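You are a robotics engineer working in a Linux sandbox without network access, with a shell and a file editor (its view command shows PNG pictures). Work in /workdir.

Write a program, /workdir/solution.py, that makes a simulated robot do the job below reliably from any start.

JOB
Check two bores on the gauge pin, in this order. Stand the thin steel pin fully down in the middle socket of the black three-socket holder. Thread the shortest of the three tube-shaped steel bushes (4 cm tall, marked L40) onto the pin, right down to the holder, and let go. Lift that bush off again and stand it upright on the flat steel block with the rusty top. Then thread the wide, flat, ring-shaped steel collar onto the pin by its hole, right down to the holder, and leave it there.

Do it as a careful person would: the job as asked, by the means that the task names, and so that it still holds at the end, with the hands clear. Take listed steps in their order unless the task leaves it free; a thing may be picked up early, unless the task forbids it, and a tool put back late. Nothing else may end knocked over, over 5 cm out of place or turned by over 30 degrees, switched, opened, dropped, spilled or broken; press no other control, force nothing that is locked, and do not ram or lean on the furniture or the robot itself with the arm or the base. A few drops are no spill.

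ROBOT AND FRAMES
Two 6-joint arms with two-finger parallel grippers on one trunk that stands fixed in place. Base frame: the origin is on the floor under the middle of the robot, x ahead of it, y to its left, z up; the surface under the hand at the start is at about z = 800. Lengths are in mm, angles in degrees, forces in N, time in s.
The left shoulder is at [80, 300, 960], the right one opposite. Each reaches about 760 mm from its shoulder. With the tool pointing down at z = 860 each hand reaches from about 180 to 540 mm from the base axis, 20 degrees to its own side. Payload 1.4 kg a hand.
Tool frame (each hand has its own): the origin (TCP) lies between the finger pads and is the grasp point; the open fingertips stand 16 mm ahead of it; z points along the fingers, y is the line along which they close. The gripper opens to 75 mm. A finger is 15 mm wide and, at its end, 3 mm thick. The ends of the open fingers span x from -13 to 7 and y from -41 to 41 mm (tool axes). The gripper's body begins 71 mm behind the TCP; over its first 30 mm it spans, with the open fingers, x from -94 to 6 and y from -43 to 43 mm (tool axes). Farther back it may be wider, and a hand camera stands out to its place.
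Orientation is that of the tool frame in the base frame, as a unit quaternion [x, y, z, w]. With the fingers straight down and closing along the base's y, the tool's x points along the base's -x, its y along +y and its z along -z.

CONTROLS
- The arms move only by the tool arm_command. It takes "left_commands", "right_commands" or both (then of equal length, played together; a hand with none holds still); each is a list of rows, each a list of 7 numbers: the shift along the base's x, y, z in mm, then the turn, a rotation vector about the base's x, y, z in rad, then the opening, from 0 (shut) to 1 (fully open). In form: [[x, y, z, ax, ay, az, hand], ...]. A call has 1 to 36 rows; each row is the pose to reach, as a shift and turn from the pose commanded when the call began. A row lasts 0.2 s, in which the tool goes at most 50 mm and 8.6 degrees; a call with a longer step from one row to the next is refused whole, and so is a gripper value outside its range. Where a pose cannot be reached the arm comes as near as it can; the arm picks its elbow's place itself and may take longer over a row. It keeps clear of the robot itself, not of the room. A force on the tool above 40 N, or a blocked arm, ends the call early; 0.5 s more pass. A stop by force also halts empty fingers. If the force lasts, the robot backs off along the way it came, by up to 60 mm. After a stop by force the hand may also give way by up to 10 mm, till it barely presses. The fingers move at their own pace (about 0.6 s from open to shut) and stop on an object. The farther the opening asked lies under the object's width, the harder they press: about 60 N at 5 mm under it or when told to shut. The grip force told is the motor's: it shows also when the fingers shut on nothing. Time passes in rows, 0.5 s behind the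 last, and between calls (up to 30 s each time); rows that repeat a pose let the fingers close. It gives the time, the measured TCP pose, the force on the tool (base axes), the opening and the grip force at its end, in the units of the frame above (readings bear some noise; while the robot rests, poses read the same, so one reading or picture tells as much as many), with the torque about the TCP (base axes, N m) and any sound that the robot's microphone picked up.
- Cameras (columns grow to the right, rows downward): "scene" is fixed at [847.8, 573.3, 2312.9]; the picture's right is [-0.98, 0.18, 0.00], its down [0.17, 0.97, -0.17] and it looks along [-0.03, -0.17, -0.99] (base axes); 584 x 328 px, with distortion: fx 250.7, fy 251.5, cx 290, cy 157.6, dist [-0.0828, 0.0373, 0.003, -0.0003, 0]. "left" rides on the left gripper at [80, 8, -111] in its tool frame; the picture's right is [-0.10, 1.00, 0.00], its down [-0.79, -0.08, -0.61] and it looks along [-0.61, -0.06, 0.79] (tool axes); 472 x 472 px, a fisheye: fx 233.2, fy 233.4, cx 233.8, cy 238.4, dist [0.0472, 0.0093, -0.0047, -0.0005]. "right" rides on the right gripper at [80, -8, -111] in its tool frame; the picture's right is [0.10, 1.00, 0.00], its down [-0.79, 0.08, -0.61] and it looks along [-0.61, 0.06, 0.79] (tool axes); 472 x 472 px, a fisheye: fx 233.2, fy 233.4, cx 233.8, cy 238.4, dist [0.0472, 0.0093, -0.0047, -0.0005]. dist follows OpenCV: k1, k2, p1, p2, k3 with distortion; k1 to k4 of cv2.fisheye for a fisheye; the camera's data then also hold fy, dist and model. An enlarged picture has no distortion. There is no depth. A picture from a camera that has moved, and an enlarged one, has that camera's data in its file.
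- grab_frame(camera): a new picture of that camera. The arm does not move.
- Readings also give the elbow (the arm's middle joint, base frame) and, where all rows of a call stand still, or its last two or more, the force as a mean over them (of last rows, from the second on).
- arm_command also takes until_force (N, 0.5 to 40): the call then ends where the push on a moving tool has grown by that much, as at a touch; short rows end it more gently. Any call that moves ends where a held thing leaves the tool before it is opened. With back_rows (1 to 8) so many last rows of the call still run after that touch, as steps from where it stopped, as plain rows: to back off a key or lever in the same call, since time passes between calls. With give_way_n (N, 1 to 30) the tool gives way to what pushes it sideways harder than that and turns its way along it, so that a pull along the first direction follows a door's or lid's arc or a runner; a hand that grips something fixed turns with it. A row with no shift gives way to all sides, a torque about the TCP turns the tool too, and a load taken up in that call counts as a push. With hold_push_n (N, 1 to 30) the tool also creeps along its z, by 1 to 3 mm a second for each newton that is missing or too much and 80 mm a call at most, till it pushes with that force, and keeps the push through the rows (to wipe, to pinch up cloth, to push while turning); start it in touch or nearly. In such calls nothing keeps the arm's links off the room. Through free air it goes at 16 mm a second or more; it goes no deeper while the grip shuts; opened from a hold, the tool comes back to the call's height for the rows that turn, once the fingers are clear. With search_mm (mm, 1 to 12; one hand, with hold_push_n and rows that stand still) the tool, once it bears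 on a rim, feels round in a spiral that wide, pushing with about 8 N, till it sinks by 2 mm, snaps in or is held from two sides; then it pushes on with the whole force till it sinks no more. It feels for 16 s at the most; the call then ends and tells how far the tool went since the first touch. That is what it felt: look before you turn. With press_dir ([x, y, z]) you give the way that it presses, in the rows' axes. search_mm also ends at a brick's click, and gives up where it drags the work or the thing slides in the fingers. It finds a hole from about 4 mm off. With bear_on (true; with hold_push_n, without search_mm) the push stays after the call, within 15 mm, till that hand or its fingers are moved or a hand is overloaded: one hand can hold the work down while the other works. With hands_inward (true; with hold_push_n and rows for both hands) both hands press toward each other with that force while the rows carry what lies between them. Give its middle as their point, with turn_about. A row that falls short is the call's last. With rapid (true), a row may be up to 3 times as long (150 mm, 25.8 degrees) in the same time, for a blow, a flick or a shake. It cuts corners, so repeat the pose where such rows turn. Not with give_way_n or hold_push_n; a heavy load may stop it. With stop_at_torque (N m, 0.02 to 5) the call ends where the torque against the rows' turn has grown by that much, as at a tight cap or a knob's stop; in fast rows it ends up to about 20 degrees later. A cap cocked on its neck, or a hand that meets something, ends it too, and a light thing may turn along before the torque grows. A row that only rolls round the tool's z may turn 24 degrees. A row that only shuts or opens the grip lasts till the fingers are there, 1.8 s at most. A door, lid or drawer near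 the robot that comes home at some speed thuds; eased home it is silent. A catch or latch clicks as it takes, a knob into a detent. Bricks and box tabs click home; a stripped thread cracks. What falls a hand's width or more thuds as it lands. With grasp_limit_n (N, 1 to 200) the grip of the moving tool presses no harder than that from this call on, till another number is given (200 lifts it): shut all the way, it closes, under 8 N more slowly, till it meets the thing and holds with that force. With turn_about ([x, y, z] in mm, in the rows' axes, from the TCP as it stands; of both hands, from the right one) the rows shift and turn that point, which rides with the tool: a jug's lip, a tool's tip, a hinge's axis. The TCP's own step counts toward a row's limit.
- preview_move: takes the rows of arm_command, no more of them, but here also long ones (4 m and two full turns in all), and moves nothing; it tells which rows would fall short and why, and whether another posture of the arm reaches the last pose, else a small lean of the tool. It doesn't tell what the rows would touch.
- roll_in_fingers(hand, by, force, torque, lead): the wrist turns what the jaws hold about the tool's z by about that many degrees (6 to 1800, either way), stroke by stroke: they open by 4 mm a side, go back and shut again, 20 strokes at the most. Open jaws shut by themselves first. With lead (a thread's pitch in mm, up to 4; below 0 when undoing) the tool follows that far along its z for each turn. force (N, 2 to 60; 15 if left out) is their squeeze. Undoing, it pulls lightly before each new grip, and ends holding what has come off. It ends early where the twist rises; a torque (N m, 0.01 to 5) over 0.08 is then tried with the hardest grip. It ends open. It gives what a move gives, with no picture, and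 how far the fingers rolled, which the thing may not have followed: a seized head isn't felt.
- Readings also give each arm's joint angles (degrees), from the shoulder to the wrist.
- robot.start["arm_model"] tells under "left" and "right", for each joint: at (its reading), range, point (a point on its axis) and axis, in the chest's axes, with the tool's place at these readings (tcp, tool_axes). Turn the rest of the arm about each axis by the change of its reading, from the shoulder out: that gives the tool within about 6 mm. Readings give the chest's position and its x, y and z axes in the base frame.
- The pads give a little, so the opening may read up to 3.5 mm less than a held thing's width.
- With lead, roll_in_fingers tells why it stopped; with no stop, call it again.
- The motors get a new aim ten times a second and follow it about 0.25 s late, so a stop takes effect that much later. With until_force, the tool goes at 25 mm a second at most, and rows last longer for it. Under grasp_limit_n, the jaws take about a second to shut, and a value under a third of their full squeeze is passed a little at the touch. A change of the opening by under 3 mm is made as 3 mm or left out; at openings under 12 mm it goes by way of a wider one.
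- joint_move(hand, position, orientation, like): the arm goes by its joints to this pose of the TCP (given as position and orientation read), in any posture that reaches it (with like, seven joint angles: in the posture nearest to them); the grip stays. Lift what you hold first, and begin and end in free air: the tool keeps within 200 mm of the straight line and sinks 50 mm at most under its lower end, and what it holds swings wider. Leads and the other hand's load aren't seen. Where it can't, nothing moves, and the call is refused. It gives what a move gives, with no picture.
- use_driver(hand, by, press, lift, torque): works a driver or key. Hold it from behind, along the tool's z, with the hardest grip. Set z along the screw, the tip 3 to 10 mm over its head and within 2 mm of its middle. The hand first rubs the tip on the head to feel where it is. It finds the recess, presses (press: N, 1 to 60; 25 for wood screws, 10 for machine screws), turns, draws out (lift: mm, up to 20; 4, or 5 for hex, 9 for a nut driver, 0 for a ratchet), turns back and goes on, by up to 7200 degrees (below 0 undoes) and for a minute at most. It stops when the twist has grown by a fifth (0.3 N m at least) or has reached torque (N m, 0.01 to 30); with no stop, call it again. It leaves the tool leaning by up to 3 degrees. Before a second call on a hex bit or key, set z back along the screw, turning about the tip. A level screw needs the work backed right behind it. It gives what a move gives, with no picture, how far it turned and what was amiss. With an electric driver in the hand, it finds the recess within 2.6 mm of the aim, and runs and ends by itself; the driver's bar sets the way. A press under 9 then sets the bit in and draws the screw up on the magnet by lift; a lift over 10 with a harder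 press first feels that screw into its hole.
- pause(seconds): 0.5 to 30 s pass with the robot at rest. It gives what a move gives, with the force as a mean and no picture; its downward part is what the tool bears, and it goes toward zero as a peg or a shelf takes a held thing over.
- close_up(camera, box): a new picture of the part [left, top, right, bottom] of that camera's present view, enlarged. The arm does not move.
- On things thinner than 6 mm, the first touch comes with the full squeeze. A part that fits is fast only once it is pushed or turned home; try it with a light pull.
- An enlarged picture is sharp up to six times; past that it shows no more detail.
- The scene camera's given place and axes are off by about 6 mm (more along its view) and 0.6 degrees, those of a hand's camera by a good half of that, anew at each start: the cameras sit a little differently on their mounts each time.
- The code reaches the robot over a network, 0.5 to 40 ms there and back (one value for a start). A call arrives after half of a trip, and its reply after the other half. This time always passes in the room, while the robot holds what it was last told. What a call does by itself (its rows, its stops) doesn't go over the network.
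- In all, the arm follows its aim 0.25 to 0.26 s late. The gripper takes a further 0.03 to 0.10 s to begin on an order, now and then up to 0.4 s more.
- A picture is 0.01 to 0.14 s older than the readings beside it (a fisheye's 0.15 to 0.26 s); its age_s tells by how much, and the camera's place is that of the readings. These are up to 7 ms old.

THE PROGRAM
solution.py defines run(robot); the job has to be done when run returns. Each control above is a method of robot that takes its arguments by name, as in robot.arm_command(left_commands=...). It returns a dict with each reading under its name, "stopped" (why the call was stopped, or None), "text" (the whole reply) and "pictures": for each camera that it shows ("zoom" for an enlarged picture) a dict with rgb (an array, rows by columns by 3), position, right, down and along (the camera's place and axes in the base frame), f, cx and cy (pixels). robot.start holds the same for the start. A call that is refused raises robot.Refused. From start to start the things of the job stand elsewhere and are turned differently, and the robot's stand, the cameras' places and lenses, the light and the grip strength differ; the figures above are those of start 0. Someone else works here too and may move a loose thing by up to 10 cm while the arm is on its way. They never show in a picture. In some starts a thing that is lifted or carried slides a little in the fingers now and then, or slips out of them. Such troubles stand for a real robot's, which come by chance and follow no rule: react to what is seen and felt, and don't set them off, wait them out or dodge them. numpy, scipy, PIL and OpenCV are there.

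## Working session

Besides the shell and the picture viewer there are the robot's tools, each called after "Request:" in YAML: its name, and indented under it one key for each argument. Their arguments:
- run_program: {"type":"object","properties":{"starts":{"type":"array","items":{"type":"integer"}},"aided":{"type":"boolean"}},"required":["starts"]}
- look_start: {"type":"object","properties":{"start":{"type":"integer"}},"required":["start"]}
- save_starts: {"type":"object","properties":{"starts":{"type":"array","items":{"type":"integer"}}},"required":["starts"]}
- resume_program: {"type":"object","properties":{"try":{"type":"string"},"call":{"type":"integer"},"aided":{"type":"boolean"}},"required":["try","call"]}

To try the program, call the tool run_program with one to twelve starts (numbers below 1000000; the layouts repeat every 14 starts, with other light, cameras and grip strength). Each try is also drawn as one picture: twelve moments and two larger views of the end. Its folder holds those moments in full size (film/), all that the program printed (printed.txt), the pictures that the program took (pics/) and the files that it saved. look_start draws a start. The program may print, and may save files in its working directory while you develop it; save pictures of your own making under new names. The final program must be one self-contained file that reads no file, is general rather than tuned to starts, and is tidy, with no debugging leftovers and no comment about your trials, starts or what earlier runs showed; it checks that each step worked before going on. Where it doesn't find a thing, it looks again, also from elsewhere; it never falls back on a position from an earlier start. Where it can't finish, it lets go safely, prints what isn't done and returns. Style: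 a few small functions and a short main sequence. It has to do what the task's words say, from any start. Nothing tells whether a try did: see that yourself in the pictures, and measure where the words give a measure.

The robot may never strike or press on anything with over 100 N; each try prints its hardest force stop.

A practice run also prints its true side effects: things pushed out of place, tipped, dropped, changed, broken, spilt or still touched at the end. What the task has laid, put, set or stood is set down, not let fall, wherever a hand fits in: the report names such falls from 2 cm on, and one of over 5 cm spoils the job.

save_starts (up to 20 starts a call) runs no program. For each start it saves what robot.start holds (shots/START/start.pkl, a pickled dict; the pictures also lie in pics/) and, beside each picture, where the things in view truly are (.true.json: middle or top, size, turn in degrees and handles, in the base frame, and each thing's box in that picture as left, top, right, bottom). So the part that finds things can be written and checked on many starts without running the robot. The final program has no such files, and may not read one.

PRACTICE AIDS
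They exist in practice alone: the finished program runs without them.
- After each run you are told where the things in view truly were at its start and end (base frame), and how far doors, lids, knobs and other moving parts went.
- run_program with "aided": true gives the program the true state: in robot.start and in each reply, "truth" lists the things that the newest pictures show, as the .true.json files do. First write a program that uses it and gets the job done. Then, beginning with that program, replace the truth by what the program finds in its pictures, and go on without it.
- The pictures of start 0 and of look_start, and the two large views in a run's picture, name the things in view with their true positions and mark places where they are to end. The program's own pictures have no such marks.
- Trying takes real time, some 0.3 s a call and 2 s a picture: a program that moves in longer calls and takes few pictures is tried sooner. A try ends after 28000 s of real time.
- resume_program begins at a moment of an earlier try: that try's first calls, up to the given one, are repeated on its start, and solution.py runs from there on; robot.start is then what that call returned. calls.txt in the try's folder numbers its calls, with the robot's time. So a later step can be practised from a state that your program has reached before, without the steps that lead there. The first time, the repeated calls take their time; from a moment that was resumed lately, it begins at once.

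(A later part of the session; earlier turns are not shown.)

Request:
run_program:
  starts: [14,16,18,19,21,22,24,25,26]
  aided: true

```text
start 14: the program ran to its end; ended at 8 s after 12 calls; force stops 0; side effects: none; picture: runs/010_start14/film.png
truly, at the start (base frame, mm): gauge pin middle [478.0, 142.0, 830.0], turned 94.0 degrees; middle pin socket top [430.0, 118.0, 806.0], turned -90.0 degrees; steel bush middle [485.0, 2.0, 820.0], turned -141.0 degrees; front middle pallet nest top [1473.0, 865.0, 820.0], turned -90.0 degrees; flat steel block middle [573.0, 157.0, 817.0], turned 96.0 degrees; steel collar middle [339.0, -143.0, 811.0], turned 75.0 degrees; pin holder middle [430.0, 118.0, 815.0], turned -90.0 degrees; field meter on key middle [599.0, -355.0, 841.0], slid to -0.0 (shut 0.0, open 2.0); flanged stub middle [615.0, 288.0, 822.0], turned -90.0 degrees; steel bush middle [615.0, -187.0, 830.0], turned -84.0 degrees; field meter middle [650.0, -317.0, 821.0], turned -90.0 degrees; steel bush middle [650.0, -107.0, 825.0], turned -92.0 degrees; wire brush middle [740.0, -202.0, 820.0], turned -88.0 degrees; tare key middle [703.0, 106.0, 850.0], slid to -0.0 (shut 0.0, open 2.0); demagnetiser switch middle [789.0, -344.0, 836.0], turned to -22.0 degrees (shut -22.0, open 22.0); height gauge middle [590.0, -670.0, 1047.0], turned -90.0 degrees
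truly, at the end (base frame, mm): gauge pin middle [478.0, 142.0, 830.0], turned 94.0 degrees; middle pin socket top [430.0, 118.0, 806.0], turned -90.0 degrees; steel bush middle [485.0, 2.0, 820.0], turned -141.0 degrees; front middle pallet nest top [1473.0, 865.0, 820.0], turned -90.0 degrees; flat steel block middle [573.0, 157.0, 817.0], turned 96.0 degrees; steel collar middle [339.0, -143.0, 811.0], turned 75.0 degrees; pin holder middle [430.0, 118.0, 815.0], turned -90.0 degrees; flanged stub middle [615.0, 288.0, 822.0], turned -90.0 degrees; tare key middle [703.0, 106.0, 850.0], slid to -0.0 (shut 0.0, open 2.0); grease tin middle [740.0, -7.0, 817.0], turned -90.0 degrees; field meter on key middle [599.0, -355.0, 841.0], slid to -0.0 (shut 0.0, open 2.0); steel bush middle [650.0, -107.0, 825.0], turned -92.0 degrees; parts scale middle [833.0, 178.0, 834.0], turned -90.0 degrees; gauge on button middle [531.0, -688.0, 1093.0], slid to -0.0 (shut 0.0, open 4.0)
truly, parts that move: field meter on key slides from 0 (shut) to 2 (open) mm: -0 at the start, -0 to -0 on the way, -0 at the end; tare key slides from 0 (shut) to 2 (open) mm: -0 at the start, -0 to -0 on the way, -0 at the end; demagnetiser switch turns from -22 (shut) to 22 (open) degrees: -22 at the start, -22 to -22 on the way, -22 at the end; gauge on button slides from 0 (shut) to 4 (open) mm: -0 at the start, -0 to -0 on the way, -0 at the end

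start 16: the program ran to its end; ended at 9 s after 15 calls; force stops 0; side effects: none; picture: runs/010_start16/film.png
truly, at the start (base frame, mm): gauge pin middle [447.0, 123.0, 830.0], turned -3.0 degrees; middle pin socket top [380.0, 11.0, 806.0], turned -90.0 degrees; steel bush middle [545.0, -68.0, 820.0], turned -77.0 degrees; front middle pallet nest top [1423.0, 815.0, 820.0], turned -90.0 degrees; flat steel block middle [485.0, 27.0, 817.0], turned -74.0 degrees; steel collar middle [395.0, -267.0, 811.0], turned -177.0 degrees; steel bush middle [565.0, -294.0, 830.0], turned -84.0 degrees; flanged stub middle [565.0, 181.0, 822.0], turned -90.0 degrees; field meter on key middle [549.0, -462.0, 841.0], slid to -0.0 (shut 0.0, open 2.0); steel bush middle [600.0, -214.0, 825.0], turned -92.0 degrees; field meter middle [600.0, -424.0, 821.0], turned -90.0 degrees; wire brush middle [690.0, -309.0, 820.0], turned -88.0 degrees; pin holder middle [380.0, 11.0, 815.0], turned -90.0 degrees; grease tin middle [690.0, -114.0, 817.0], turned -90.0 degrees; demagnetiser switch middle [739.0, -394.0, 836.0], turned to -22.0 degrees (shut -22.0, open 22.0); tare key middle [653.0, -1.0, 850.0], slid to -0.0 (shut 0.0, open 2.0)
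truly, at the end (base frame, mm): gauge pin middle [447.0, 123.0, 830.0], turned -3.0 degrees; middle pin socket top [380.0, 11.0, 806.0], turned -90.0 degrees; steel bush middle [545.0, -68.0, 820.0], turned -77.0 degrees; front middle pallet nest top [1423.0, 815.0, 820.0], turned -90.0 degrees; flat steel block middle [485.0, 27.0, 817.0], turned -74.0 degrees; steel collar middle [395.0, -267.0, 811.0], turned -177.0 degrees; pin holder middle [380.0, 11.0, 815.0], turned -90.0 degrees; flanged stub middle [565.0, 181.0, 822.0], turned -90.0 degrees; tare key middle [653.0, -1.0, 850.0], slid to -0.0 (shut 0.0, open 2.0); steel bush middle [565.0, -294.0, 830.0], turned -84.0 degrees; grease tin middle [690.0, -114.0, 817.0], turned -90.0 degrees; steel bush middle [600.0, -214.0, 825.0], turned -92.0 degrees; field meter middle [600.0, -424.0, 821.0], turned -90.0 degrees; parts scale middle [783.0, 71.0, 834.0], turned -90.0 degrees; gauge zero button middle [481.0, -702.0, 1093.0], slid to -0.0 (shut 0.0, open 4.0)
truly, parts that move: field meter on key slides from 0 (shut) to 2 (open) mm: -0 at the start, -0 to -0 on the way, -0 at the end; demagnetiser switch turns from -22 (shut) to 22 (open) degrees: -22 at the start, -22 to -22 on the way, -22 at the end; tare key slides from 0 (shut) to 2 (open) mm: -0 at the start, -0 to -0 on the way, -0 at the end; gauge zero button slides from 0 (shut) to 4 (open) mm: -0 at the start, -0 to -0 on the way, -0 at the end

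start 18: the program ran to its end; ended at 9 s after 12 calls; force stops 0; side effects: none; picture: runs/010_start18/film.png
truly, at the start (base frame, mm): gauge pin middle [390.0, 141.0, 830.0], turned 141.0 degrees; middle pin socket top [358.0, 20.0, 806.0], turned -90.0 degrees; steel bush middle [410.0, -190.0, 820.0], turned 115.0 degrees; front middle pallet nest top [1473.0, 865.0, 820.0], turned -90.0 degrees; flat steel block middle [540.0, 28.0, 817.0], turned 112.0 degrees; steel collar middle [362.0, -95.0, 811.0], turned 103.0 degrees; steel bush middle [543.0, -285.0, 830.0], turned -84.0 degrees; flanged stub middle [543.0, 190.0, 822.0], turned -90.0 degrees; steel bush middle [578.0, -205.0, 825.0], turned -92.0 degrees; field meter middle [578.0, -415.0, 821.0], turned -90.0 degrees; wire brush middle [668.0, -300.0, 820.0], turned -88.0 degrees; pin holder middle [358.0, 20.0, 815.0], turned -90.0 degrees; grease tin middle [668.0, -105.0, 817.0], turned -90.0 degrees; tare key middle [631.0, 8.0, 850.0], slid to -0.0 (shut 0.0, open 2.0); demagnetiser switch middle [789.0, -344.0, 836.0], turned to -22.0 degrees (shut -22.0, open 22.0); height gauge middle [590.0, -670.0, 1047.0], turned -90.0 degrees
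truly, at the end (base frame, mm): gauge pin middle [390.0, 141.0, 830.0], turned 141.0 degrees; middle pin socket top [358.0, 20.0, 806.0], turned -90.0 degrees; steel bush middle [410.0, -190.0, 820.0], turned 115.0 degrees; front middle pallet nest top [1473.0, 865.0, 820.0], turned -90.0 degrees; flat steel block middle [540.0, 28.0, 817.0], turned 112.0 degrees; steel collar middle [362.0, -95.0, 811.0], turned 103.0 degrees; pin holder middle [358.0, 20.0, 815.0], turned -90.0 degrees; flanged stub middle [543.0, 190.0, 822.0], turned -90.0 degrees; tare key middle [631.0, 8.0, 850.0], slid to -0.0 (shut 0.0, open 2.0); field meter on key middle [527.0, -453.0, 841.0], slid to -0.0 (shut 0.0, open 2.0); steel bush middle [543.0, -285.0, 830.0], turned -84.0 degrees; field meter middle [578.0, -415.0, 821.0], turned -90.0 degrees; grease tin middle [668.0, -105.0, 817.0], turned -90.0 degrees; steel bush middle [578.0, -205.0, 825.0], turned -92.0 degrees; parts scale middle [761.0, 80.0, 834.0], turned -90.0 degrees; gauge on button middle [531.0, -688.0, 1093.0], slid to -0.0 (shut 0.0, open 4.0)
truly, parts that move: tare key slides from 0 (shut) to 2 (open) mm: -0 at the start, -0 to -0 on the way, -0 at the end; demagnetiser switch turns from -22 (shut) to 22 (open) degrees: -22 at the start, -22 to -22 on the way, -22 at the end; field meter on key slides from 0 (shut) to 2 (open) mm: -0 at the start, -0 to -0 on the way, -0 at the end; gauge on button slides from 0 (shut) to 4 (open) mm: -0 at the start, -0 to -0 on the way, -0 at the end

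start 19: the program ran to its end; ended at 9 s after 13 calls; force stops 0; side effects: none; picture: runs/010_start19/film.png
truly, at the start (base frame, mm): gauge pin middle [471.0, 229.0, 830.0], turned 108.0 degrees; middle pin socket top [380.0, 46.0, 806.0], turned -90.0 degrees; steel bush middle [456.0, -27.0, 820.0], turned 50.0 degrees; front middle pallet nest top [1423.0, 815.0, 820.0], turned -90.0 degrees; flat steel block middle [483.0, 77.0, 817.0], turned -44.0 degrees; steel collar middle [404.0, -105.0, 811.0], turned 5.0 degrees; steel bush middle [565.0, -259.0, 830.0], turned -84.0 degrees; flanged stub middle [565.0, 216.0, 822.0], turned -90.0 degrees; field meter middle [600.0, -389.0, 821.0], turned -90.0 degrees; steel bush middle [600.0, -179.0, 825.0], turned -92.0 degrees; pin holder middle [380.0, 46.0, 815.0], turned -90.0 degrees; wire brush middle [690.0, -274.0, 820.0], turned -88.0 degrees; demagnetiser switch middle [739.0, -394.0, 836.0], turned to -22.0 degrees (shut -22.0, open 22.0); tare key middle [653.0, 34.0, 850.0], slid to -0.0 (shut 0.0, open 2.0); grease tin middle [690.0, -79.0, 817.0], turned -90.0 degrees; parts scale middle [783.0, 106.0, 834.0], turned -90.0 degrees
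truly, at the end (base frame, mm): gauge pin middle [471.0, 229.0, 830.0], turned 108.0 degrees; middle pin socket top [380.0, 46.0, 806.0], turned -90.0 degrees; steel bush middle [456.0, -27.0, 820.0], turned 50.0 degrees; front middle pallet nest top [1423.0, 815.0, 820.0], turned -90.0 degrees; flat steel block middle [483.0, 77.0, 817.0], turned -44.0 degrees; steel collar middle [404.0, -105.0, 811.0], turned 5.0 degrees; pin holder middle [380.0, 46.0, 815.0], turned -90.0 degrees; flanged stub middle [565.0, 216.0, 822.0], turned -90.0 degrees; tare key middle [653.0, 34.0, 850.0], slid to -0.0 (shut 0.0, open 2.0); grease tin middle [690.0, -79.0, 817.0], turned -90.0 degrees; steel bush middle [565.0, -259.0, 830.0], turned -84.0 degrees; steel bush middle [600.0, -179.0, 825.0], turned -92.0 degrees; field meter middle [600.0, -389.0, 821.0], turned -90.0 degrees; parts scale middle [783.0, 106.0, 834.0], turned -90.0 degrees; gauge zero button middle [481.0, -702.0, 1093.0], slid to -0.0 (shut 0.0, open 4.0); gauge probe middle [515.0, -720.0, 1055.0], slid to 0.0 (shut 0.0, open 105.0)
truly, parts that move: demagnetiser switch turns from -22 (shut) to 22 (open) degrees: -22 at the start, -22 to -22 on the way, -22 at the end; tare key slides from 0 (shut) to 2 (open) mm: -0 at the start, -0 to -0 on the way, -0 at the end; gauge probe slides from 0 (shut) to 105 (open) mm: 0 at the start, 0 to 0 on the way, 0 at the end; field meter on key slides from 0 (shut) to 2 (open) mm: -0 at the start, -0 to -0 on the way, -0 at the end; gauge zero button slides from 0 (shut) to 4 (open) mm: -0 at the start, -0 to -0 on the way, -0 at the end

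start 21: the program ran to its end; ended at 9 s after 17 calls; force stops 0; side effects: none; picture: runs/010_start21/film.png
truly, at the start (base frame, mm): gauge pin middle [555.0, 142.0, 830.0], turned 12.0 degrees; middle pin socket top [430.0, 45.0, 806.0], turned -90.0 degrees; steel bush middle [584.0, -115.0, 820.0], turned -169.0 degrees; front middle pallet nest top [1473.0, 865.0, 820.0], turned -90.0 degrees; flat steel block middle [562.0, -17.0, 817.0], turned 91.0 degrees; steel collar middle [403.0, -188.0, 811.0], turned 89.0 degrees; steel bush middle [615.0, -260.0, 830.0], turned -84.0 degrees; field meter on key middle [599.0, -428.0, 841.0], slid to -0.0 (shut 0.0, open 2.0); flanged stub middle [615.0, 215.0, 822.0], turned -90.0 degrees; pin holder middle [430.0, 45.0, 815.0], turned -90.0 degrees; field meter middle [650.0, -390.0, 821.0], turned -90.0 degrees; steel bush middle [650.0, -180.0, 825.0], turned -92.0 degrees; wire brush middle [740.0, -275.0, 820.0], turned -88.0 degrees; demagnetiser switch middle [789.0, -344.0, 836.0], turned to -22.0 degrees (shut -22.0, open 22.0); tare key middle [703.0, 33.0, 850.0], slid to -0.0 (shut 0.0, open 2.0); grease tin middle [740.0, -80.0, 817.0], turned -90.0 degrees
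truly, at the end (base frame, mm): gauge pin middle [555.0, 142.0, 830.0], turned 12.0 degrees; middle pin socket top [430.0, 45.0, 806.0], turned -90.0 degrees; steel bush middle [584.0, -115.0, 820.0], turned -169.0 degrees; front middle pallet nest top [1473.0, 865.0, 820.0], turned -90.0 degrees; flat steel block middle [562.0, -17.0, 817.0], turned 91.0 degrees; steel collar middle [403.0, -188.0, 811.0], turned 89.0 degrees; pin holder middle [430.0, 45.0, 815.0], turned -90.0 degrees; flanged stub middle [615.0, 215.0, 822.0], turned -90.0 degrees; tare key middle [703.0, 33.0, 850.0], slid to -0.0 (shut 0.0, open 2.0); grease tin middle [740.0, -80.0, 817.0], turned -90.0 degrees; field meter on key middle [599.0, -428.0, 841.0], slid to -0.0 (shut 0.0, open 2.0); steel bush middle [650.0, -180.0, 825.0], turned -92.0 degrees; parts scale middle [833.0, 105.0, 834.0], turned -90.0 degrees; steel bush middle [615.0, -260.0, 830.0], turned -84.0 degrees
truly, parts that move: field meter on key slides from 0 (shut) to 2 (open) mm: -0 at the start, -0 to -0 on the way, -0 at the end; demagnetiser switch turns from -22 (shut) to 22 (open) degrees: -22 at the start, -22 to -22 on the way, -22 at the end; tare key slides from 0 (shut) to 2 (open) mm: -0 at the start, -0 to -0 on the way, -0 at the end

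start 22: the program ran to its end; ended at 9 s after 15 calls; force stops 0; side effects: none; picture: runs/010_start22/film.png
truly, at the start (base frame, mm): gauge pin middle [557.0, 298.0, 830.0], turned 126.0 degrees; middle pin socket top [480.0, 122.0, 806.0], turned -90.0 degrees; steel bush middle [551.0, 18.0, 820.0], turned -105.0 degrees; front middle pallet nest top [1523.0, 865.0, 820.0], turned -90.0 degrees; flat steel block middle [621.0, 142.0, 817.0], turned -100.0 degrees; steel collar middle [444.0, -54.0, 811.0], turned 82.0 degrees; steel bush middle [665.0, -183.0, 830.0], turned -84.0 degrees; field meter middle [700.0, -313.0, 821.0], turned -90.0 degrees; steel bush middle [700.0, -103.0, 825.0], turned -92.0 degrees; wire brush middle [790.0, -198.0, 820.0], turned -88.0 degrees; pin holder middle [480.0, 122.0, 815.0], turned -90.0 degrees; demagnetiser switch middle [839.0, -344.0, 836.0], turned to -22.0 degrees (shut -22.0, open 22.0); height gauge middle [640.0, -670.0, 1047.0], turned -90.0 degrees
truly, at the end (base frame, mm): gauge pin middle [557.0, 298.0, 830.0], turned 126.0 degrees; middle pin socket top [480.0, 122.0, 806.0], turned -90.0 degrees; steel bush middle [551.0, 18.0, 820.0], turned -105.0 degrees; front middle pallet nest top [1523.0, 865.0, 820.0], turned -90.0 degrees; flat steel block middle [621.0, 142.0, 817.0], turned -100.0 degrees; steel collar middle [444.0, -54.0, 811.0], turned 82.0 degrees; pin holder middle [480.0, 122.0, 815.0], turned -90.0 degrees; flanged stub middle [665.0, 292.0, 822.0], turned -90.0 degrees; tare key middle [753.0, 110.0, 850.0], slid to -0.0 (shut 0.0, open 2.0); grease tin middle [790.0, -3.0, 817.0], turned -90.0 degrees; steel bush middle [700.0, -103.0, 825.0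], turned -92.0 degrees; parts scale middle [883.0, 182.0, 834.0], turned -90.0 degrees
truly, parts that move: demagnetiser switch turns from -22 (shut) to 22 (open) degrees: -22 at the start, -22 to -22 on the way, -22 at the end; gauge probe slides from 0 (shut) to 105 (open) mm: 0 at the start, 0 to 0 on the way, 0 at the end; tare key slides from 0 (shut) to 2 (open) mm: -0 at the start, -0 to -0 on the way, -0 at the end

start 24: the program ran to its end; ended at 9 s after 11 calls; force stops 0; side effects: none; picture: runs/010_start24/film.png
truly, at the start (base frame, mm): gauge pin middle [487.0, 126.0, 830.0], turned 157.0 degrees; middle pin socket top [379.0, 20.0, 806.0], turned -90.0 degrees; steel bush middle [439.0, -8.0, 820.0], turned -91.0 degrees; front middle pallet nest top [1473.0, 865.0, 820.0], turned -90.0 degrees; flat steel block middle [542.0, -79.0, 817.0], turned -135.0 degrees; steel collar middle [402.0, -191.0, 811.0], turned 159.0 degrees; steel bush middle [564.0, -285.0, 830.0], turned -84.0 degrees; flanged stub middle [564.0, 190.0, 822.0], turned -90.0 degrees; steel bush middle [599.0, -205.0, 825.0], turned -92.0 degrees; field meter middle [599.0, -415.0, 821.0], turned -90.0 degrees; pin holder middle [379.0, 20.0, 815.0], turned -90.0 degrees; wire brush middle [689.0, -300.0, 820.0], turned -88.0 degrees; grease tin middle [689.0, -105.0, 817.0], turned -90.0 degrees; tare key middle [652.0, 8.0, 850.0], slid to -0.0 (shut 0.0, open 2.0); demagnetiser switch middle [789.0, -344.0, 836.0], turned to -22.0 degrees (shut -22.0, open 22.0); height gauge middle [590.0, -670.0, 1047.0], turned -90.0 degrees
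truly, at the end (base frame, mm): gauge pin middle [487.0, 126.0, 830.0], turned 157.0 degrees; middle pin socket top [379.0, 20.0, 806.0], turned -90.0 degrees; steel bush middle [439.0, -8.0, 820.0], turned -91.0 degrees; front middle pallet nest top [1473.0, 865.0, 820.0], turned -90.0 degrees; flat steel block middle [542.0, -79.0, 817.0], turned -135.0 degrees; steel collar middle [402.0, -191.0, 811.0], turned 159.0 degrees; pin holder middle [379.0, 20.0, 815.0], turned -90.0 degrees; flanged stub middle [564.0, 190.0, 822.0], turned -90.0 degrees; tare key middle [652.0, 8.0, 850.0], slid to -0.0 (shut 0.0, open 2.0); steel bush middle [564.0, -285.0, 830.0], turned -84.0 degrees; grease tin middle [689.0, -105.0, 817.0], turned -90.0 degrees; field meter middle [599.0, -415.0, 821.0], turned -90.0 degrees; steel bush middle [599.0, -205.0, 825.0], turned -92.0 degrees; parts scale middle [782.0, 80.0, 834.0], turned -90.0 degrees
truly, parts that move: tare key slides from 0 (shut) to 2 (open) mm: -0 at the start, -0 to -0 on the way, -0 at the end; demagnetiser switch turns from -22 (shut) to 22 (open) degrees: -22 at the start, -22 to -22 on the way, -22 at the end; field meter on key slides from 0 (shut) to 2 (open) mm: -0 at the start, -0 to -0 on the way, -0 at the end

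start 25: the program ran to its end; ended at 9 s after 13 calls; force stops 0; side effects: none; picture: runs/010_start25/film.png
truly, at the start (base frame, mm): gauge pin middle [448.0, 149.0, 830.0], turned -108.0 degrees; middle pin socket top [430.0, -34.0, 806.0], turned -90.0 degrees; steel bush middle [489.0, -189.0, 820.0], turned -4.0 degrees; front middle pallet nest top [1473.0, 865.0, 820.0], turned -90.0 degrees; flat steel block middle [543.0, -38.0, 817.0], turned 44.0 degrees; steel collar middle [376.0, -192.0, 811.0], turned -73.0 degrees; steel bush middle [615.0, -339.0, 830.0], turned -84.0 degrees; steel bush middle [650.0, -259.0, 825.0], turned -92.0 degrees; pin holder middle [430.0, -34.0, 815.0], turned -90.0 degrees; flanged stub middle [615.0, 136.0, 822.0], turned -90.0 degrees; field meter on key middle [599.0, -507.0, 841.0], slid to -0.0 (shut 0.0, open 2.0); field meter middle [650.0, -469.0, 821.0], turned -90.0 degrees; wire brush middle [740.0, -354.0, 820.0], turned -88.0 degrees; grease tin middle [740.0, -159.0, 817.0], turned -90.0 degrees; demagnetiser switch middle [789.0, -344.0, 836.0], turned to -22.0 degrees (shut -22.0, open 22.0); tare key middle [703.0, -46.0, 850.0], slid to -0.0 (shut 0.0, open 2.0)
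truly, at the end (base frame, mm): gauge pin middle [448.0, 149.0, 830.0], turned -108.0 degrees; middle pin socket top [430.0, -34.0, 806.0], turned -90.0 degrees; steel bush middle [489.0, -189.0, 820.0], turned -4.0 degrees; front middle pallet nest top [1473.0, 865.0, 820.0], turned -90.0 degrees; flat steel block middle [543.0, -38.0, 817.0], turned 44.0 degrees; steel collar middle [376.0, -192.0, 811.0], turned -73.0 degrees; pin holder middle [430.0, -34.0, 815.0], turned -90.0 degrees; flanged stub middle [615.0, 136.0, 822.0], turned -90.0 degrees; tare key middle [703.0, -46.0, 850.0], slid to -0.0 (shut 0.0, open 2.0); grease tin middle [740.0, -159.0, 817.0], turned -90.0 degrees; parts scale middle [833.0, 26.0, 834.0], turned -90.0 degrees; steel bush middle [615.0, -339.0, 830.0], turned -84.0 degrees; steel bush middle [650.0, -259.0, 825.0], turned -92.0 degrees; gauge probe middle [565.0, -670.0, 1055.0], slid to 0.0 (shut 0.0, open 105.0)
truly, parts that move: field meter on key slides from 0 (shut) to 2 (open) mm: -0 at the start, -0 to -0 on the way, -0 at the end; demagnetiser switch turns from -22 (shut) to 22 (open) degrees: -22 at the start, -22 to -22 on the way, -22 at the end; tare key slides from 0 (shut) to 2 (open) mm: -0 at the start, -0 to -0 on the way, -0 at the end; gauge probe slides from 0 (shut) to 105 (open) mm: 0 at the start, 0 to 0 on the way, 0 at the end

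start 26: the program ran to its end; ended at 9 s after 12 calls; force stops 0; side effects: none; picture: runs/010_start26/film.png
truly, at the start (base frame, mm): gauge pin middle [489.0, 211.0, 830.0], turned 60.0 degrees; middle pin socket top [426.0, 70.0, 806.0], turned -90.0 degrees; steel bush middle [522.0, -75.0, 820.0], turned 162.0 degrees; front middle pallet nest top [1523.0, 915.0, 820.0], turned -90.0 degrees; flat steel block middle [528.0, 111.0, 817.0], turned -104.0 degrees; steel collar middle [404.0, -151.0, 811.0], turned -111.0 degrees; steel bush middle [611.0, -235.0, 830.0], turned -84.0 degrees; flanged stub middle [611.0, 240.0, 822.0], turned -90.0 degrees; pin holder middle [426.0, 70.0, 815.0], turned -90.0 degrees; field meter middle [646.0, -365.0, 821.0], turned -90.0 degrees; steel bush middle [646.0, -155.0, 825.0], turned -92.0 degrees; wire brush middle [736.0, -250.0, 820.0], turned -88.0 degrees; tare key middle [699.0, 58.0, 850.0], slid to -0.0 (shut 0.0, open 2.0); height gauge middle [640.0, -620.0, 1047.0], turned -90.0 degrees; grease tin middle [736.0, -55.0, 817.0], turned -90.0 degrees; gauge probe middle [615.0, -620.0, 1055.0], slid to 0.0 (shut 0.0, open 105.0)
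truly, at the end (base frame, mm): gauge pin middle [489.0, 211.0, 830.0], turned 60.0 degrees; middle pin socket top [426.0, 70.0, 806.0], turned -90.0 degrees; steel bush middle [522.0, -75.0, 820.0], turned 162.0 degrees; front middle pallet nest top [1523.0, 915.0, 820.0], turned -90.0 degrees; flat steel block middle [528.0, 111.0, 817.0], turned -104.0 degrees; steel collar middle [404.0, -151.0, 811.0], turned -111.0 degrees; pin holder middle [426.0, 70.0, 815.0], turned -90.0 degrees; flanged stub middle [611.0, 240.0, 822.0], turned -90.0 degrees; tare key middle [699.0, 58.0, 850.0], slid to -0.0 (shut 0.0, open 2.0); grease tin middle [736.0, -55.0, 817.0], turned -90.0 degrees; steel bush middle [646.0, -155.0, 825.0], turned -92.0 degrees; parts scale middle [829.0, 130.0, 834.0], turned -90.0 degrees; steel bush middle [611.0, -235.0, 830.0], turned -84.0 degrees
truly, parts that move: tare key slides from 0 (shut) to 2 (open) mm: -0 at the start, -0 to -0 on the way, -0 at the end; gauge probe slides from 0 (shut) to 105 (open) mm: 0 at the start, 0 to 0 on the way, 0 at the end; demagnetiser switch turns from -22 (shut) to 22 (open) degrees: -22 at the start, -22 to -22 on the way, -22 at the end; field meter on key slides from 0 (shut) to 2 (open) mm: -0 at the start, -0 to -0 on the way, -0 at the end
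```

```bash
cd /workdir; ls; ls runs; cat lib.py; cat vis.py
```

```text
__pycache__
lib.py
pics
runs
shots
solution.py
start0
tmp
vis.py
002_start0
003_start0
004_start1
004_start3
004_start4
004_start5
005_start0
005_start5
006_start5
007_start5
008_start4
009_start5
010_start14
010_start16
010_start18
010_start19
010_start21
010_start22
010_start24
010_start25
010_start26
import numpy as np, cv2, pickle, json
from scipy.spatial.transform import Rotation as Rot
np.set_printoptions(precision=2, suppress=True, linewidth=160)
def pose(R=np.eye(3), p=(0,0,0)):
    T=np.eye(4); T[:3,:3]=R; T[:3,3]=p; return T
def rot(v): return Rot.from_rotvec(v).as_matrix()
def rv(R): return Rot.from_matrix(R[:3,:3]).as_rotvec()
inv=np.linalg.inv
def tool(yaw,pitch):
    return rot([0,0,np.radians(yaw)])@rot([0,np.radians(180-pitch),0])
class Kin:
    def __init__(s,start,hand):
        m=start['arm_model'][hand]; k=[0,1,3,4,5,6]
        s.at=np.radians(m['at'])[k]; s.rng=np.radians(m['range'])[k]
        c=np.array(start['chest position'])
        s.pt=np.array(m['point'])[k]+c; s.ax=np.array(m['axis'])[k]
        s.T=pose(Rot.from_matrix(np.array(m['tool_axes']).T).as_matrix(),np.array(m['tcp'])+c)
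    def fk(s,q):
        T=np.eye(4); A=[];P=[]
        for a,p,d in zip(s.ax,s.pt,q-s.at):
            A.append(T[:3,:3]@a);P.append(T[:3,:3]@p+T[:3,3])
            R=cv2.Rodrigues(a*d)[0]; T=T@pose(R,p-R@p)
        return T@s.T,np.array(A),np.array(P)
    def ik(s,G,q=None):
        q=s.at.copy() if q is None else q.copy()
        for i in range(60):
            T,A,P=s.fk(q)
            e=np.r_[G[:3,3]-T[:3,3],200*cv2.Rodrigues(G[:3,:3]@T[:3,:3].T)[0].ravel()]
            if np.linalg.norm(e)<.3: break
            J=np.vstack([np.cross(A,T[:3,3]-P).T,200*A.T])
            d=np.linalg.solve(J.T@J+100*np.eye(6),J.T@e)
            q=np.clip(q+d*min(1,.4/abs(d).max()),*s.rng.T)
        return q,np.linalg.norm(e)
class Rec:
    def __init__(s,robot):
        s.r=robot; s.start=robot.start; s.log=[('start',{},robot.start)]; s.Refused=robot.Refused
    def __getattr__(s,n):
        f=getattr(s.r,n)
        def g(**k):
            r=f(**k); s.log.append((n,k,r)); return r
        return g
    def save(s):
        pickle.dump(s.log,open('log.pkl','wb'))
class Arm:
    def __init__(s,robot,hand):
        s.r=robot; s.h=hand; s.last=robot.start; s.open=1.
    @property
    def T(s): return pose(Rot.from_quat(s.last[s.h+'_orientation']).as_matrix(),s.last[s.h+'_position'])
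    def by(s,d,w=(0,0,0),step=40,hold=0,**k):
        d=np.array(d,float);w=np.array(w,float)
        n=max(1,int(np.ceil(max(np.linalg.norm(d)/step,np.linalg.norm(w)/.12))))
        rows=[[*(d*i/n),*(w*i/n),s.open] for i in range(1,n+1)]; rows+=[rows[-1]]*hold
        s.last=s.r.arm_command(**{s.h+'_commands':[[float(x) for x in r] for r in rows]},**k); return s.last
    def to(s,G,**k):
        T=s.T; return s.by(G[:3,3]-T[:3,3],rv(G[:3,:3]@T[:3,:3].T),**k)
    def zoom(s,u,v,w):
        return s.r.close_up(camera=s.h,box=[int(u-w),int(v-w),int(u+w),int(v+w)])['pictures']['zoom']
def load(run,n):
    import glob
    f=glob.glob(f'{run}/pics/{n:03d}_*.json')[0]
    p={k:(np.array(v) if isinstance(v,list) else v) for k,v in json.load(open(f)).items()}
    p['rgb']=cv2.imread(f[:-4]+'png')[:,:,::-1].copy(); return p
def sheet(ims,cols,name='tmp/a.png',scale=1):
    h=max(i.shape[0] for i in ims);w=max(i.shape[1] for i in ims)
    ims=[np.pad(i,((0,h-i.shape[0]),(0,w-i.shape[1]),(0,0))) for i in ims]
    while len(ims)%cols: ims.append(ims[0]*0)
    o=np.vstack([np.hstack(ims[j:j+cols]) for j in range(0,len(ims),cols)])
    if scale!=1: o=cv2.resize(o,None,fx=scale,fy=scale,interpolation=cv2.INTER_AREA if scale<1 else cv2.INTER_CUBIC)
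    cv2.imwrite(name,o[:,:,::-1])

def getlog(run):
    import glob
    return pickle.load(open(glob.glob(f'/workdir/runs/{run}*/log.pkl')[0] if not str(run).startswith('runs') else run+'/log.pkl','rb'))
def pic(log,n): return list(log[n][2]['pictures'].values())[0]
def truth(i):
    d={}
    for c in ['scene','left','right']:
        for t in json.load(open(f'/workdir/shots/{i%14}/pics/000_{c}.true.json'))['things']:
            n=t['name']
            if n=='steel bush': n+=str(int(t['size'][2]))
            d[n]=t
    return d
def camT(p): return pose(Rot.from_matrix(np.array([p['right'],p['down'],p['along']]).T).as_matrix(),p['position'])
def stitch(ps):
    f=ps[0]['f']
    lo=np.min([[-p['cx']/p['f'],-p['cy']/p['f']] for p in ps],0)*f
    hi=np.max([[(p['rgb'].shape[1]-p['cx'])/p['f'],(p['rgb'].shape[0]-p['cy'])/p['f']] for p in ps],0)*f
    W,H=(hi-lo).astype(int); out=np.zeros((H,W,3),np.uint8)
    for p in ps:
        k=f/p['f']
        M=np.array([[k,0,-lo[0]-k*p['cx']],[0,k,-lo[1]-k*p['cy']]])
        cv2.warpAffine(p['rgb'],M,(int(W),int(H)),out,flags=cv2.INTER_LINEAR,borderMode=cv2.BORDER_TRANSPARENT)
    return dict(ps[0],rgb=out,f=f,cx=-lo[0],cy=-lo[1])
from lib import *
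def apply(T,P): return np.asarray(P)@T[:3,:3].T+T[:3,3]
def arc(r,z,a0,a1,x=0.,step=1.5):
    n=max(3,int(abs(a1-a0)*r/step)); a=a0+(a1-a0)*(np.arange(n)+.5)/n
    c,s,o=np.cos(a),np.sin(a),np.zeros(n)
    return np.c_[x+r*c,r*s,o+z,-s,c,o]
def line(p,q,step=1.5):
    p,q=np.array(p,float),np.array(q,float); L=np.linalg.norm(q-p); n=max(3,int(L/step))
    return np.c_[p+np.outer((np.arange(n)+.5)/n,q-p),np.tile((q-p)/L,(n,1))]
def tube(r,bore,h,c=.8,cf=.8):
    def edges(eye):
        a=np.arctan2(eye[1],eye[0]); w=np.arccos(min(1,r/np.hypot(*eye[:2])))
        out=[]
        for z,zc,seen in ((h,h-cf,eye[2]>h),(0,cf,eye[2]<0)):
            out.append(arc(r,zc,a-w,a+w))
            if seen: out.append(arc(r-c,z,0,2*np.pi))
            if seen and bore: out.append(arc(bore,z,0,2*np.pi))
        for b in (a-w,a+w): out.append(line([r*np.cos(b),r*np.sin(b),1],[r*np.cos(b),r*np.sin(b),h-1]))
        return out
    return edges
def box(l,w,h,holes=()):
    def edges(eye):
        c=np.array([[l,w],[-l,w],[-l,-w],[l,-w]])/2; out=[arc(r,h,0,2*np.pi,x) for x,r in holes]
        seen=[eye[1]>w/2,eye[0]<-l/2,eye[1]<-w/2,eye[0]>l/2]
        for i in range(4):
            p,q=c[i],c[(i+1)%4]
            out.append(line([*p,h],[*q,h],3))
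            if seen[i]: out.append(line([*p,0],[*q,0],3))
            if seen[i] or seen[i-1]: out.append(line([*p,0],[*p,h],3))
        return out
    return edges
class View:
    def __init__(s,p):
        s.rgb=p['rgb']; s.T=camT(p); s.f=p['f']; s.c=np.array([p['cx'],p['cy']])
        s.img=cv2.GaussianBlur(p['rgb'].astype(np.float32),(0,0),.7)
        s.noise=1.5*np.median(np.linalg.norm(np.diff(cv2.blur(s.img,(1,7)),axis=1),axis=2))+.3
    def project(s,P):
        Q=apply(inv(s.T),P); return s.c+s.f*Q[:,:2]/Q[:,2:]
    def outline(s,shape,O):
        parts=shape(apply(inv(O),s.T[:3,3])); E=np.vstack(parts)
        g=np.concatenate([[i]*len(p) for i,p in enumerate(parts)])
        P=apply(O,E[:,:3]); uv=s.project(P); t=s.project(P+.1*E[:,3:]@O[:3,:3].T)-uv
        t/=np.linalg.norm(t,axis=1,keepdims=True)
        return P,uv,np.c_[t[:,1],-t[:,0]],g
    def profiles(s,uv,n,g,reach):
        k=np.arange(-reach-4,reach+4.1,.5); t=np.c_[-n[:,1],n[:,0]]; prof=0
        for j in (-3,-2,-1,0,1,2,3):
            m=(uv[:,None]+k[None,:,None]*n[:,None]+j*t[:,None]).astype(np.float32)
            prof=prof+cv2.remap(s.img,m,None,cv2.INTER_LINEAR,borderMode=cv2.BORDER_REPLICATE)/7
        fine=np.linalg.norm(prof[:,10:-6]-prof[:,6:-10],axis=2)/2
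        wide=np.linalg.norm(prof[:,16:]-prof[:,:-16],axis=2)/8
        return k[8:-8],fine,np.maximum(fine-wide,0)
    def peaks(s,uv,n,g,reach):
        k,fine,sharp=s.profiles(uv,n,g,reach)
        a,b,c=fine[:,:-2],fine[:,1:-1],fine[:,2:]
        d=k[1:-1]+np.clip(.25*(a-c)/np.minimum(a-2*b+c,-1e-6),-.25,.25)
        st=sharp[:,1:-1]*((b>=a)&(b>c))
        H,W=s.rgb.shape[:2]
        ins=(uv[:,0]>3)&(uv[:,0]<W-4)&(uv[:,1]>3)&(uv[:,1]<H-4)
        return d,ins[:,None]*st**2/(st**2+s.noise**2)
    def fit(s,shape,O,sig=(30,30,30,.1,.1,.1),sigmas=(1,.7,.5,.35,.25,.2),O0=None):
        O0=O.copy() if O0 is None else O0; Wp=np.diag(1/np.square(sig))
        px=s.f/apply(inv(s.T),O[:3,3])[2]
        for sg in sigmas:
            sg=max(.7,sg*px)
            P,uv,n,g=s.outline(shape,O); d,st=s.peaks(uv,n,g,np.ceil(3*sg+1))
            J=np.array([((s.project(P+.01*(np.eye(3)[i] if i<3 else np.cross(np.eye(3)[i-3],P-O[:3,3])*.01))-uv)*n).sum(1)/(.01 if i<3 else .0001) for i in range(6)]).T
            x0=np.r_[O[:3,3]-O0[:3,3],rv(O[:3,:3]@O0[:3,:3].T)]; x=np.zeros(6)
            for it in range(6):
                w=st*np.exp(-.5*((d-(J@x)[:,None])/sg)**2); q=w.max(1); w=w**2; w/=w.sum(1,keepdims=True)+.1
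                wt=w.sum(1)/sg**2/4
                A=J.T@(J*wt[:,None])+Wp; x=np.linalg.solve(A,J.T@(w*d).sum(1)/sg**2/4-Wp@x0)
            O=pose(rot(x[3:])@O[:3,:3],O[:3,3]+x[:3])
        s.res=(q,g,uv)
        return O,q.mean(),np.linalg.inv(A)
    def field(s,k):
        im=cv2.resize(s.rgb.astype(np.float32),None,fx=k,fy=k,interpolation=cv2.INTER_AREA)
        def grad(sg):
            b=cv2.GaussianBlur(im,(0,0),sg); return [cv2.Sobel(b,-1,*d)/8 for d in ((1,0),(0,1))]
        gx,gy=grad(.8); m=(gx*gx+gy*gy).sum(2)+1e-6
        sharp=np.maximum(np.sqrt(m)-np.sqrt(sum(g*g for g in grad(2.5)).sum(2)),0)**2
        w=sharp/(sharp+np.median(m)+.1)/m
        return np.dstack([(gx*gx-gy*gy).sum(2)*w,2*(gx*gy).sum(2)*w])
    def seek(s,shape,O,spread,depths=np.exp(np.arange(-.15,.16,.03)),res=1.5):
        eye=s.T[:3,3]; dist=np.linalg.norm(O[:3,3]-eye); k=min(1,res*dist/s.f); F=s.field(k)
        m=int(spread*s.f*k); out=[]
        F=np.pad(F,((m+600,m+600),(m+600,m+600),(0,0)))
        for dd in depths:
            Q=pose(O[:3,:3],eye+(O[:3,3]-eye)*dd); P,uv,n,g=s.outline(shape,Q); S=0
            for (u,v),(a,b) in zip(np.clip(np.round((uv+.5)*k-.5).astype(int)+600,0,1500),n):
                S=S+F[v:v+2*m+1,u:u+2*m+1]@np.float32([a*a-b*b,2*a*b])
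            j,i=np.unravel_index(S.argmax(),S.shape)
            c=P.mean(0); to=s.project(c[None])[0]+np.array([i-m,j-m])/k
            a=(c-eye)/np.linalg.norm(c-eye); b=s.T[:3,:3]@np.r_[(to-s.c)/s.f,1]; b/=np.linalg.norm(b)
            R=rot(np.cross(a,b)); out.append((S.max()/len(P),pose(R,eye-R@eye)@Q))
        return sorted(out,key=lambda x:-x[0])
    def find(s,shape,O,spread,sig):
        fits=[s.fit(shape,Q,sig) for sc,Q in s.seek(shape,O,spread)[:5]]
        return max(fits,key=lambda f:f[1])
    def draw(s,shape,O,im=None,col=(0,255,0),k=1):
        im=cv2.resize(s.rgb,None,fx=k,fy=k,interpolation=cv2.INTER_CUBIC) if im is None else im
        for u,v in s.outline(shape,O)[1]:
            if abs(u)+abs(v)<1e4: cv2.circle(im,(int(((u+.5)*k-.5)*8),int(((v+.5)*k-.5)*8)),5,col,-1,cv2.LINE_AA,3)
        return im
HOLDER=box(129.4,43.4,29.7,[(-40,7.95),(0,8.45),(40,8.95)])
def upright(x,y,z=800,yaw=0): return pose(rot([0,0,np.radians(yaw)]),[x,y,z])
PIN=tube(8.3,0,60); BUSH=tube(20,13.3,40); COLLAR=tube(30,18.8,22); BLOCK=box(99.4,59.4,34.7)
```

```bash
cd /workdir; cat solution.py; cat shots/0/pics/000_scene.true.json | head -c 5000
```

```text
import sys; sys.path.insert(0,'/workdir')
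from lib import *
def run(robot):
    R=Rec(robot); L=Arm(R,'left'); Q=Arm(R,'right')
    t={x['name']:np.array(x.get('centre',[0,0,0])) for x in robot.start['truth']}
    L.to(pose(tool(0,0),[350,330,900])); L.zoom(236,245,90); Q.zoom(236,245,90)
    L.by([0,0,70]); Q.by([0,0,70])
    L.to(pose(tool(30,0),[210,400,960]))
    Q.to(pose(tool(-30,0),[210,-400,960]))
    p=robot.start['pictures']['scene']
    A=np.array([p['right'],p['down'],p['along']])
    K=np.array([[p['f'],0,p['cx']],[0,p['fy'],p['cy']],[0,0,1]])
    P=(np.array([[x,y,820.] for x in (270,760) for y in (-430,430)])-p['position'])@A.T
    uv=cv2.projectPoints(P,np.zeros(3),np.zeros(3),K,p['dist'])[0][:,0]
    H,W=p['rgb'].shape[:2]
    lo=np.maximum(uv.min(0),0); hi=np.minimum(uv.max(0),[W,H])
    size=np.array([W,H])*max(1/6,p['f']/1500)
    n=np.ceil((hi-lo-4)/(size-4)).astype(int)
    for u in np.linspace(lo[0],hi[0]-size[0],n[0]):
        for v in np.linspace(lo[1],hi[1]-size[1],n[1]):
            R.close_up(camera='scene',box=[round(u),round(v),round(u+size[0]),round(v+size[1])])
    h=t['pin holder']
    L.to(pose(tool(-10,10),[h[0]+30,h[1]+90,1000]),hold=1); L.zoom(236,130,115)
    R.save()
{"time_s": 0.0, "things": [{"name": "gauge pin", "centre": [478.0, 142.0, 830.0], "size": [17.0, 17.0, 60.0], "yaw": 94.0, "tilt": 0, "foot_top_z": [800.0, 860.0]}, {"name": "middle pin socket", "top": [430.0, 118.0, 806.0], "size": [17.0, 17.0], "yaw": -90.0}, {"name": "steel bush", "centre": [485.0, 2.0, 820.0], "size": [40.0, 40.0, 40.0], "yaw": -141.0, "tilt": 0, "foot_top_z": [800.0, 840.0], "box": [326, 96, 334, 105]}, {"name": "front middle pallet nest", "top": [1473.0, 865.0, 820.0], "size": [81.0, 81.0], "yaw": -90.0}, {"name": "flat steel block", "centre": [573.0, 157.0, 817.0], "size": [100.0, 60.0,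 35.0], "yaw": 96.0, "tilt": 0, "foot_top_z": [800.0, 835.0], "box": [314, 117, 329, 136]}, {"name": "steel collar", "centre": [339.0, -143.0, 811.0], "size": [60.0, 60.0, 22.0], "yaw": 75.0, "tilt": 0, "foot_top_z": [800.0, 822.0], "box": [342, 73, 352, 82]}, {"name": "pin holder", "centre": [430.0, 118.0, 815.0], "size": [130.0, 44.0, 30.0], "yaw": -90.0, "tilt": 0, "foot_top_z": [800.0, 830.0], "box": [337, 106, 349, 128]}, {"name": "field meter on key", "centre": [599.0, -355.0, 841.0], "handles": [[599.0, -355.0, 842.0]], "moves": "slides", "axis": [0.0, 0.0, -1.0], "now": -0.0, "shut_open": [0.0, 2.0]}, {"name": "flanged stub", "centre": [615.0, 288.0, 822.0], "size": [74.0, 74.0, 45.0], "yaw": -90.0, "tilt": 0, "foot_top_z": [800.0, 845.0], "box": [313, 142, 325, 154]}, {"name": "steel bush", "centre": [615.0, -187.0, 830.0], "size": [40.0, 40.0, 60.0], "yaw": -84.0, "tilt": 0, "foot_top_z": [800.0, 860.0], "box": [301, 71, 308, 81]}, {"name": "field meter", "centre": [650.0, -317.0, 821.0], "size": [110.0, 131.0, 42.0], "yaw": -90.0, "tilt": 0, "foot_top_z": [800.0, 842.0], "box": [285, 50, 307, 70]}, {"name": "steel bush", "centre": [650.0, -107.0, 825.0], "size": [40.0, 40.0, 50.0], "yaw": -92.0, "tilt": 0, "foot_top_z": [800.0, 850.0], "box": [299, 84, 305, 94]}, {"name": "wire brush", "centre": [740.0, -202.0, 820.0], "size": [266.0, 30.0, 40.0], "yaw": -88.0, "tilt": 0, "foot_top_z": [800.0, 840.0], "handles": [[737.0, -126.0, 833.0]], "box": [280, 59, 291, 96]}, {"name": "tare key", "centre": [703.0, 106.0, 850.0], "handles": [[703.0, 106.0, 852.0]], "moves": "slides", "axis": [0.0, 0.0, -1.0], "now": -0.0, "shut_open": [0.0, 2.0]}, {"name": "demagnetiser switch", "centre": [789.0, -344.0, 836.0], "handles": [[780.0, -344.0, 832.0]], "moves": "turns", "axis":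 [0.0, 1.0, 0.0], "pivot": [800.0, -344.0, 840.0], "now": -22.0, "shut_open": [-22.0, 22.0]}, {"name": "height gauge", "centre": [590.0, -670.0, 1047.0], "size": [170.0, 220.0, 375.0], "yaw": -90.0, "tilt": 0, "foot_top_z": [860.0, 1235.0], "box": [277, -14, 315, 23]}]}
```

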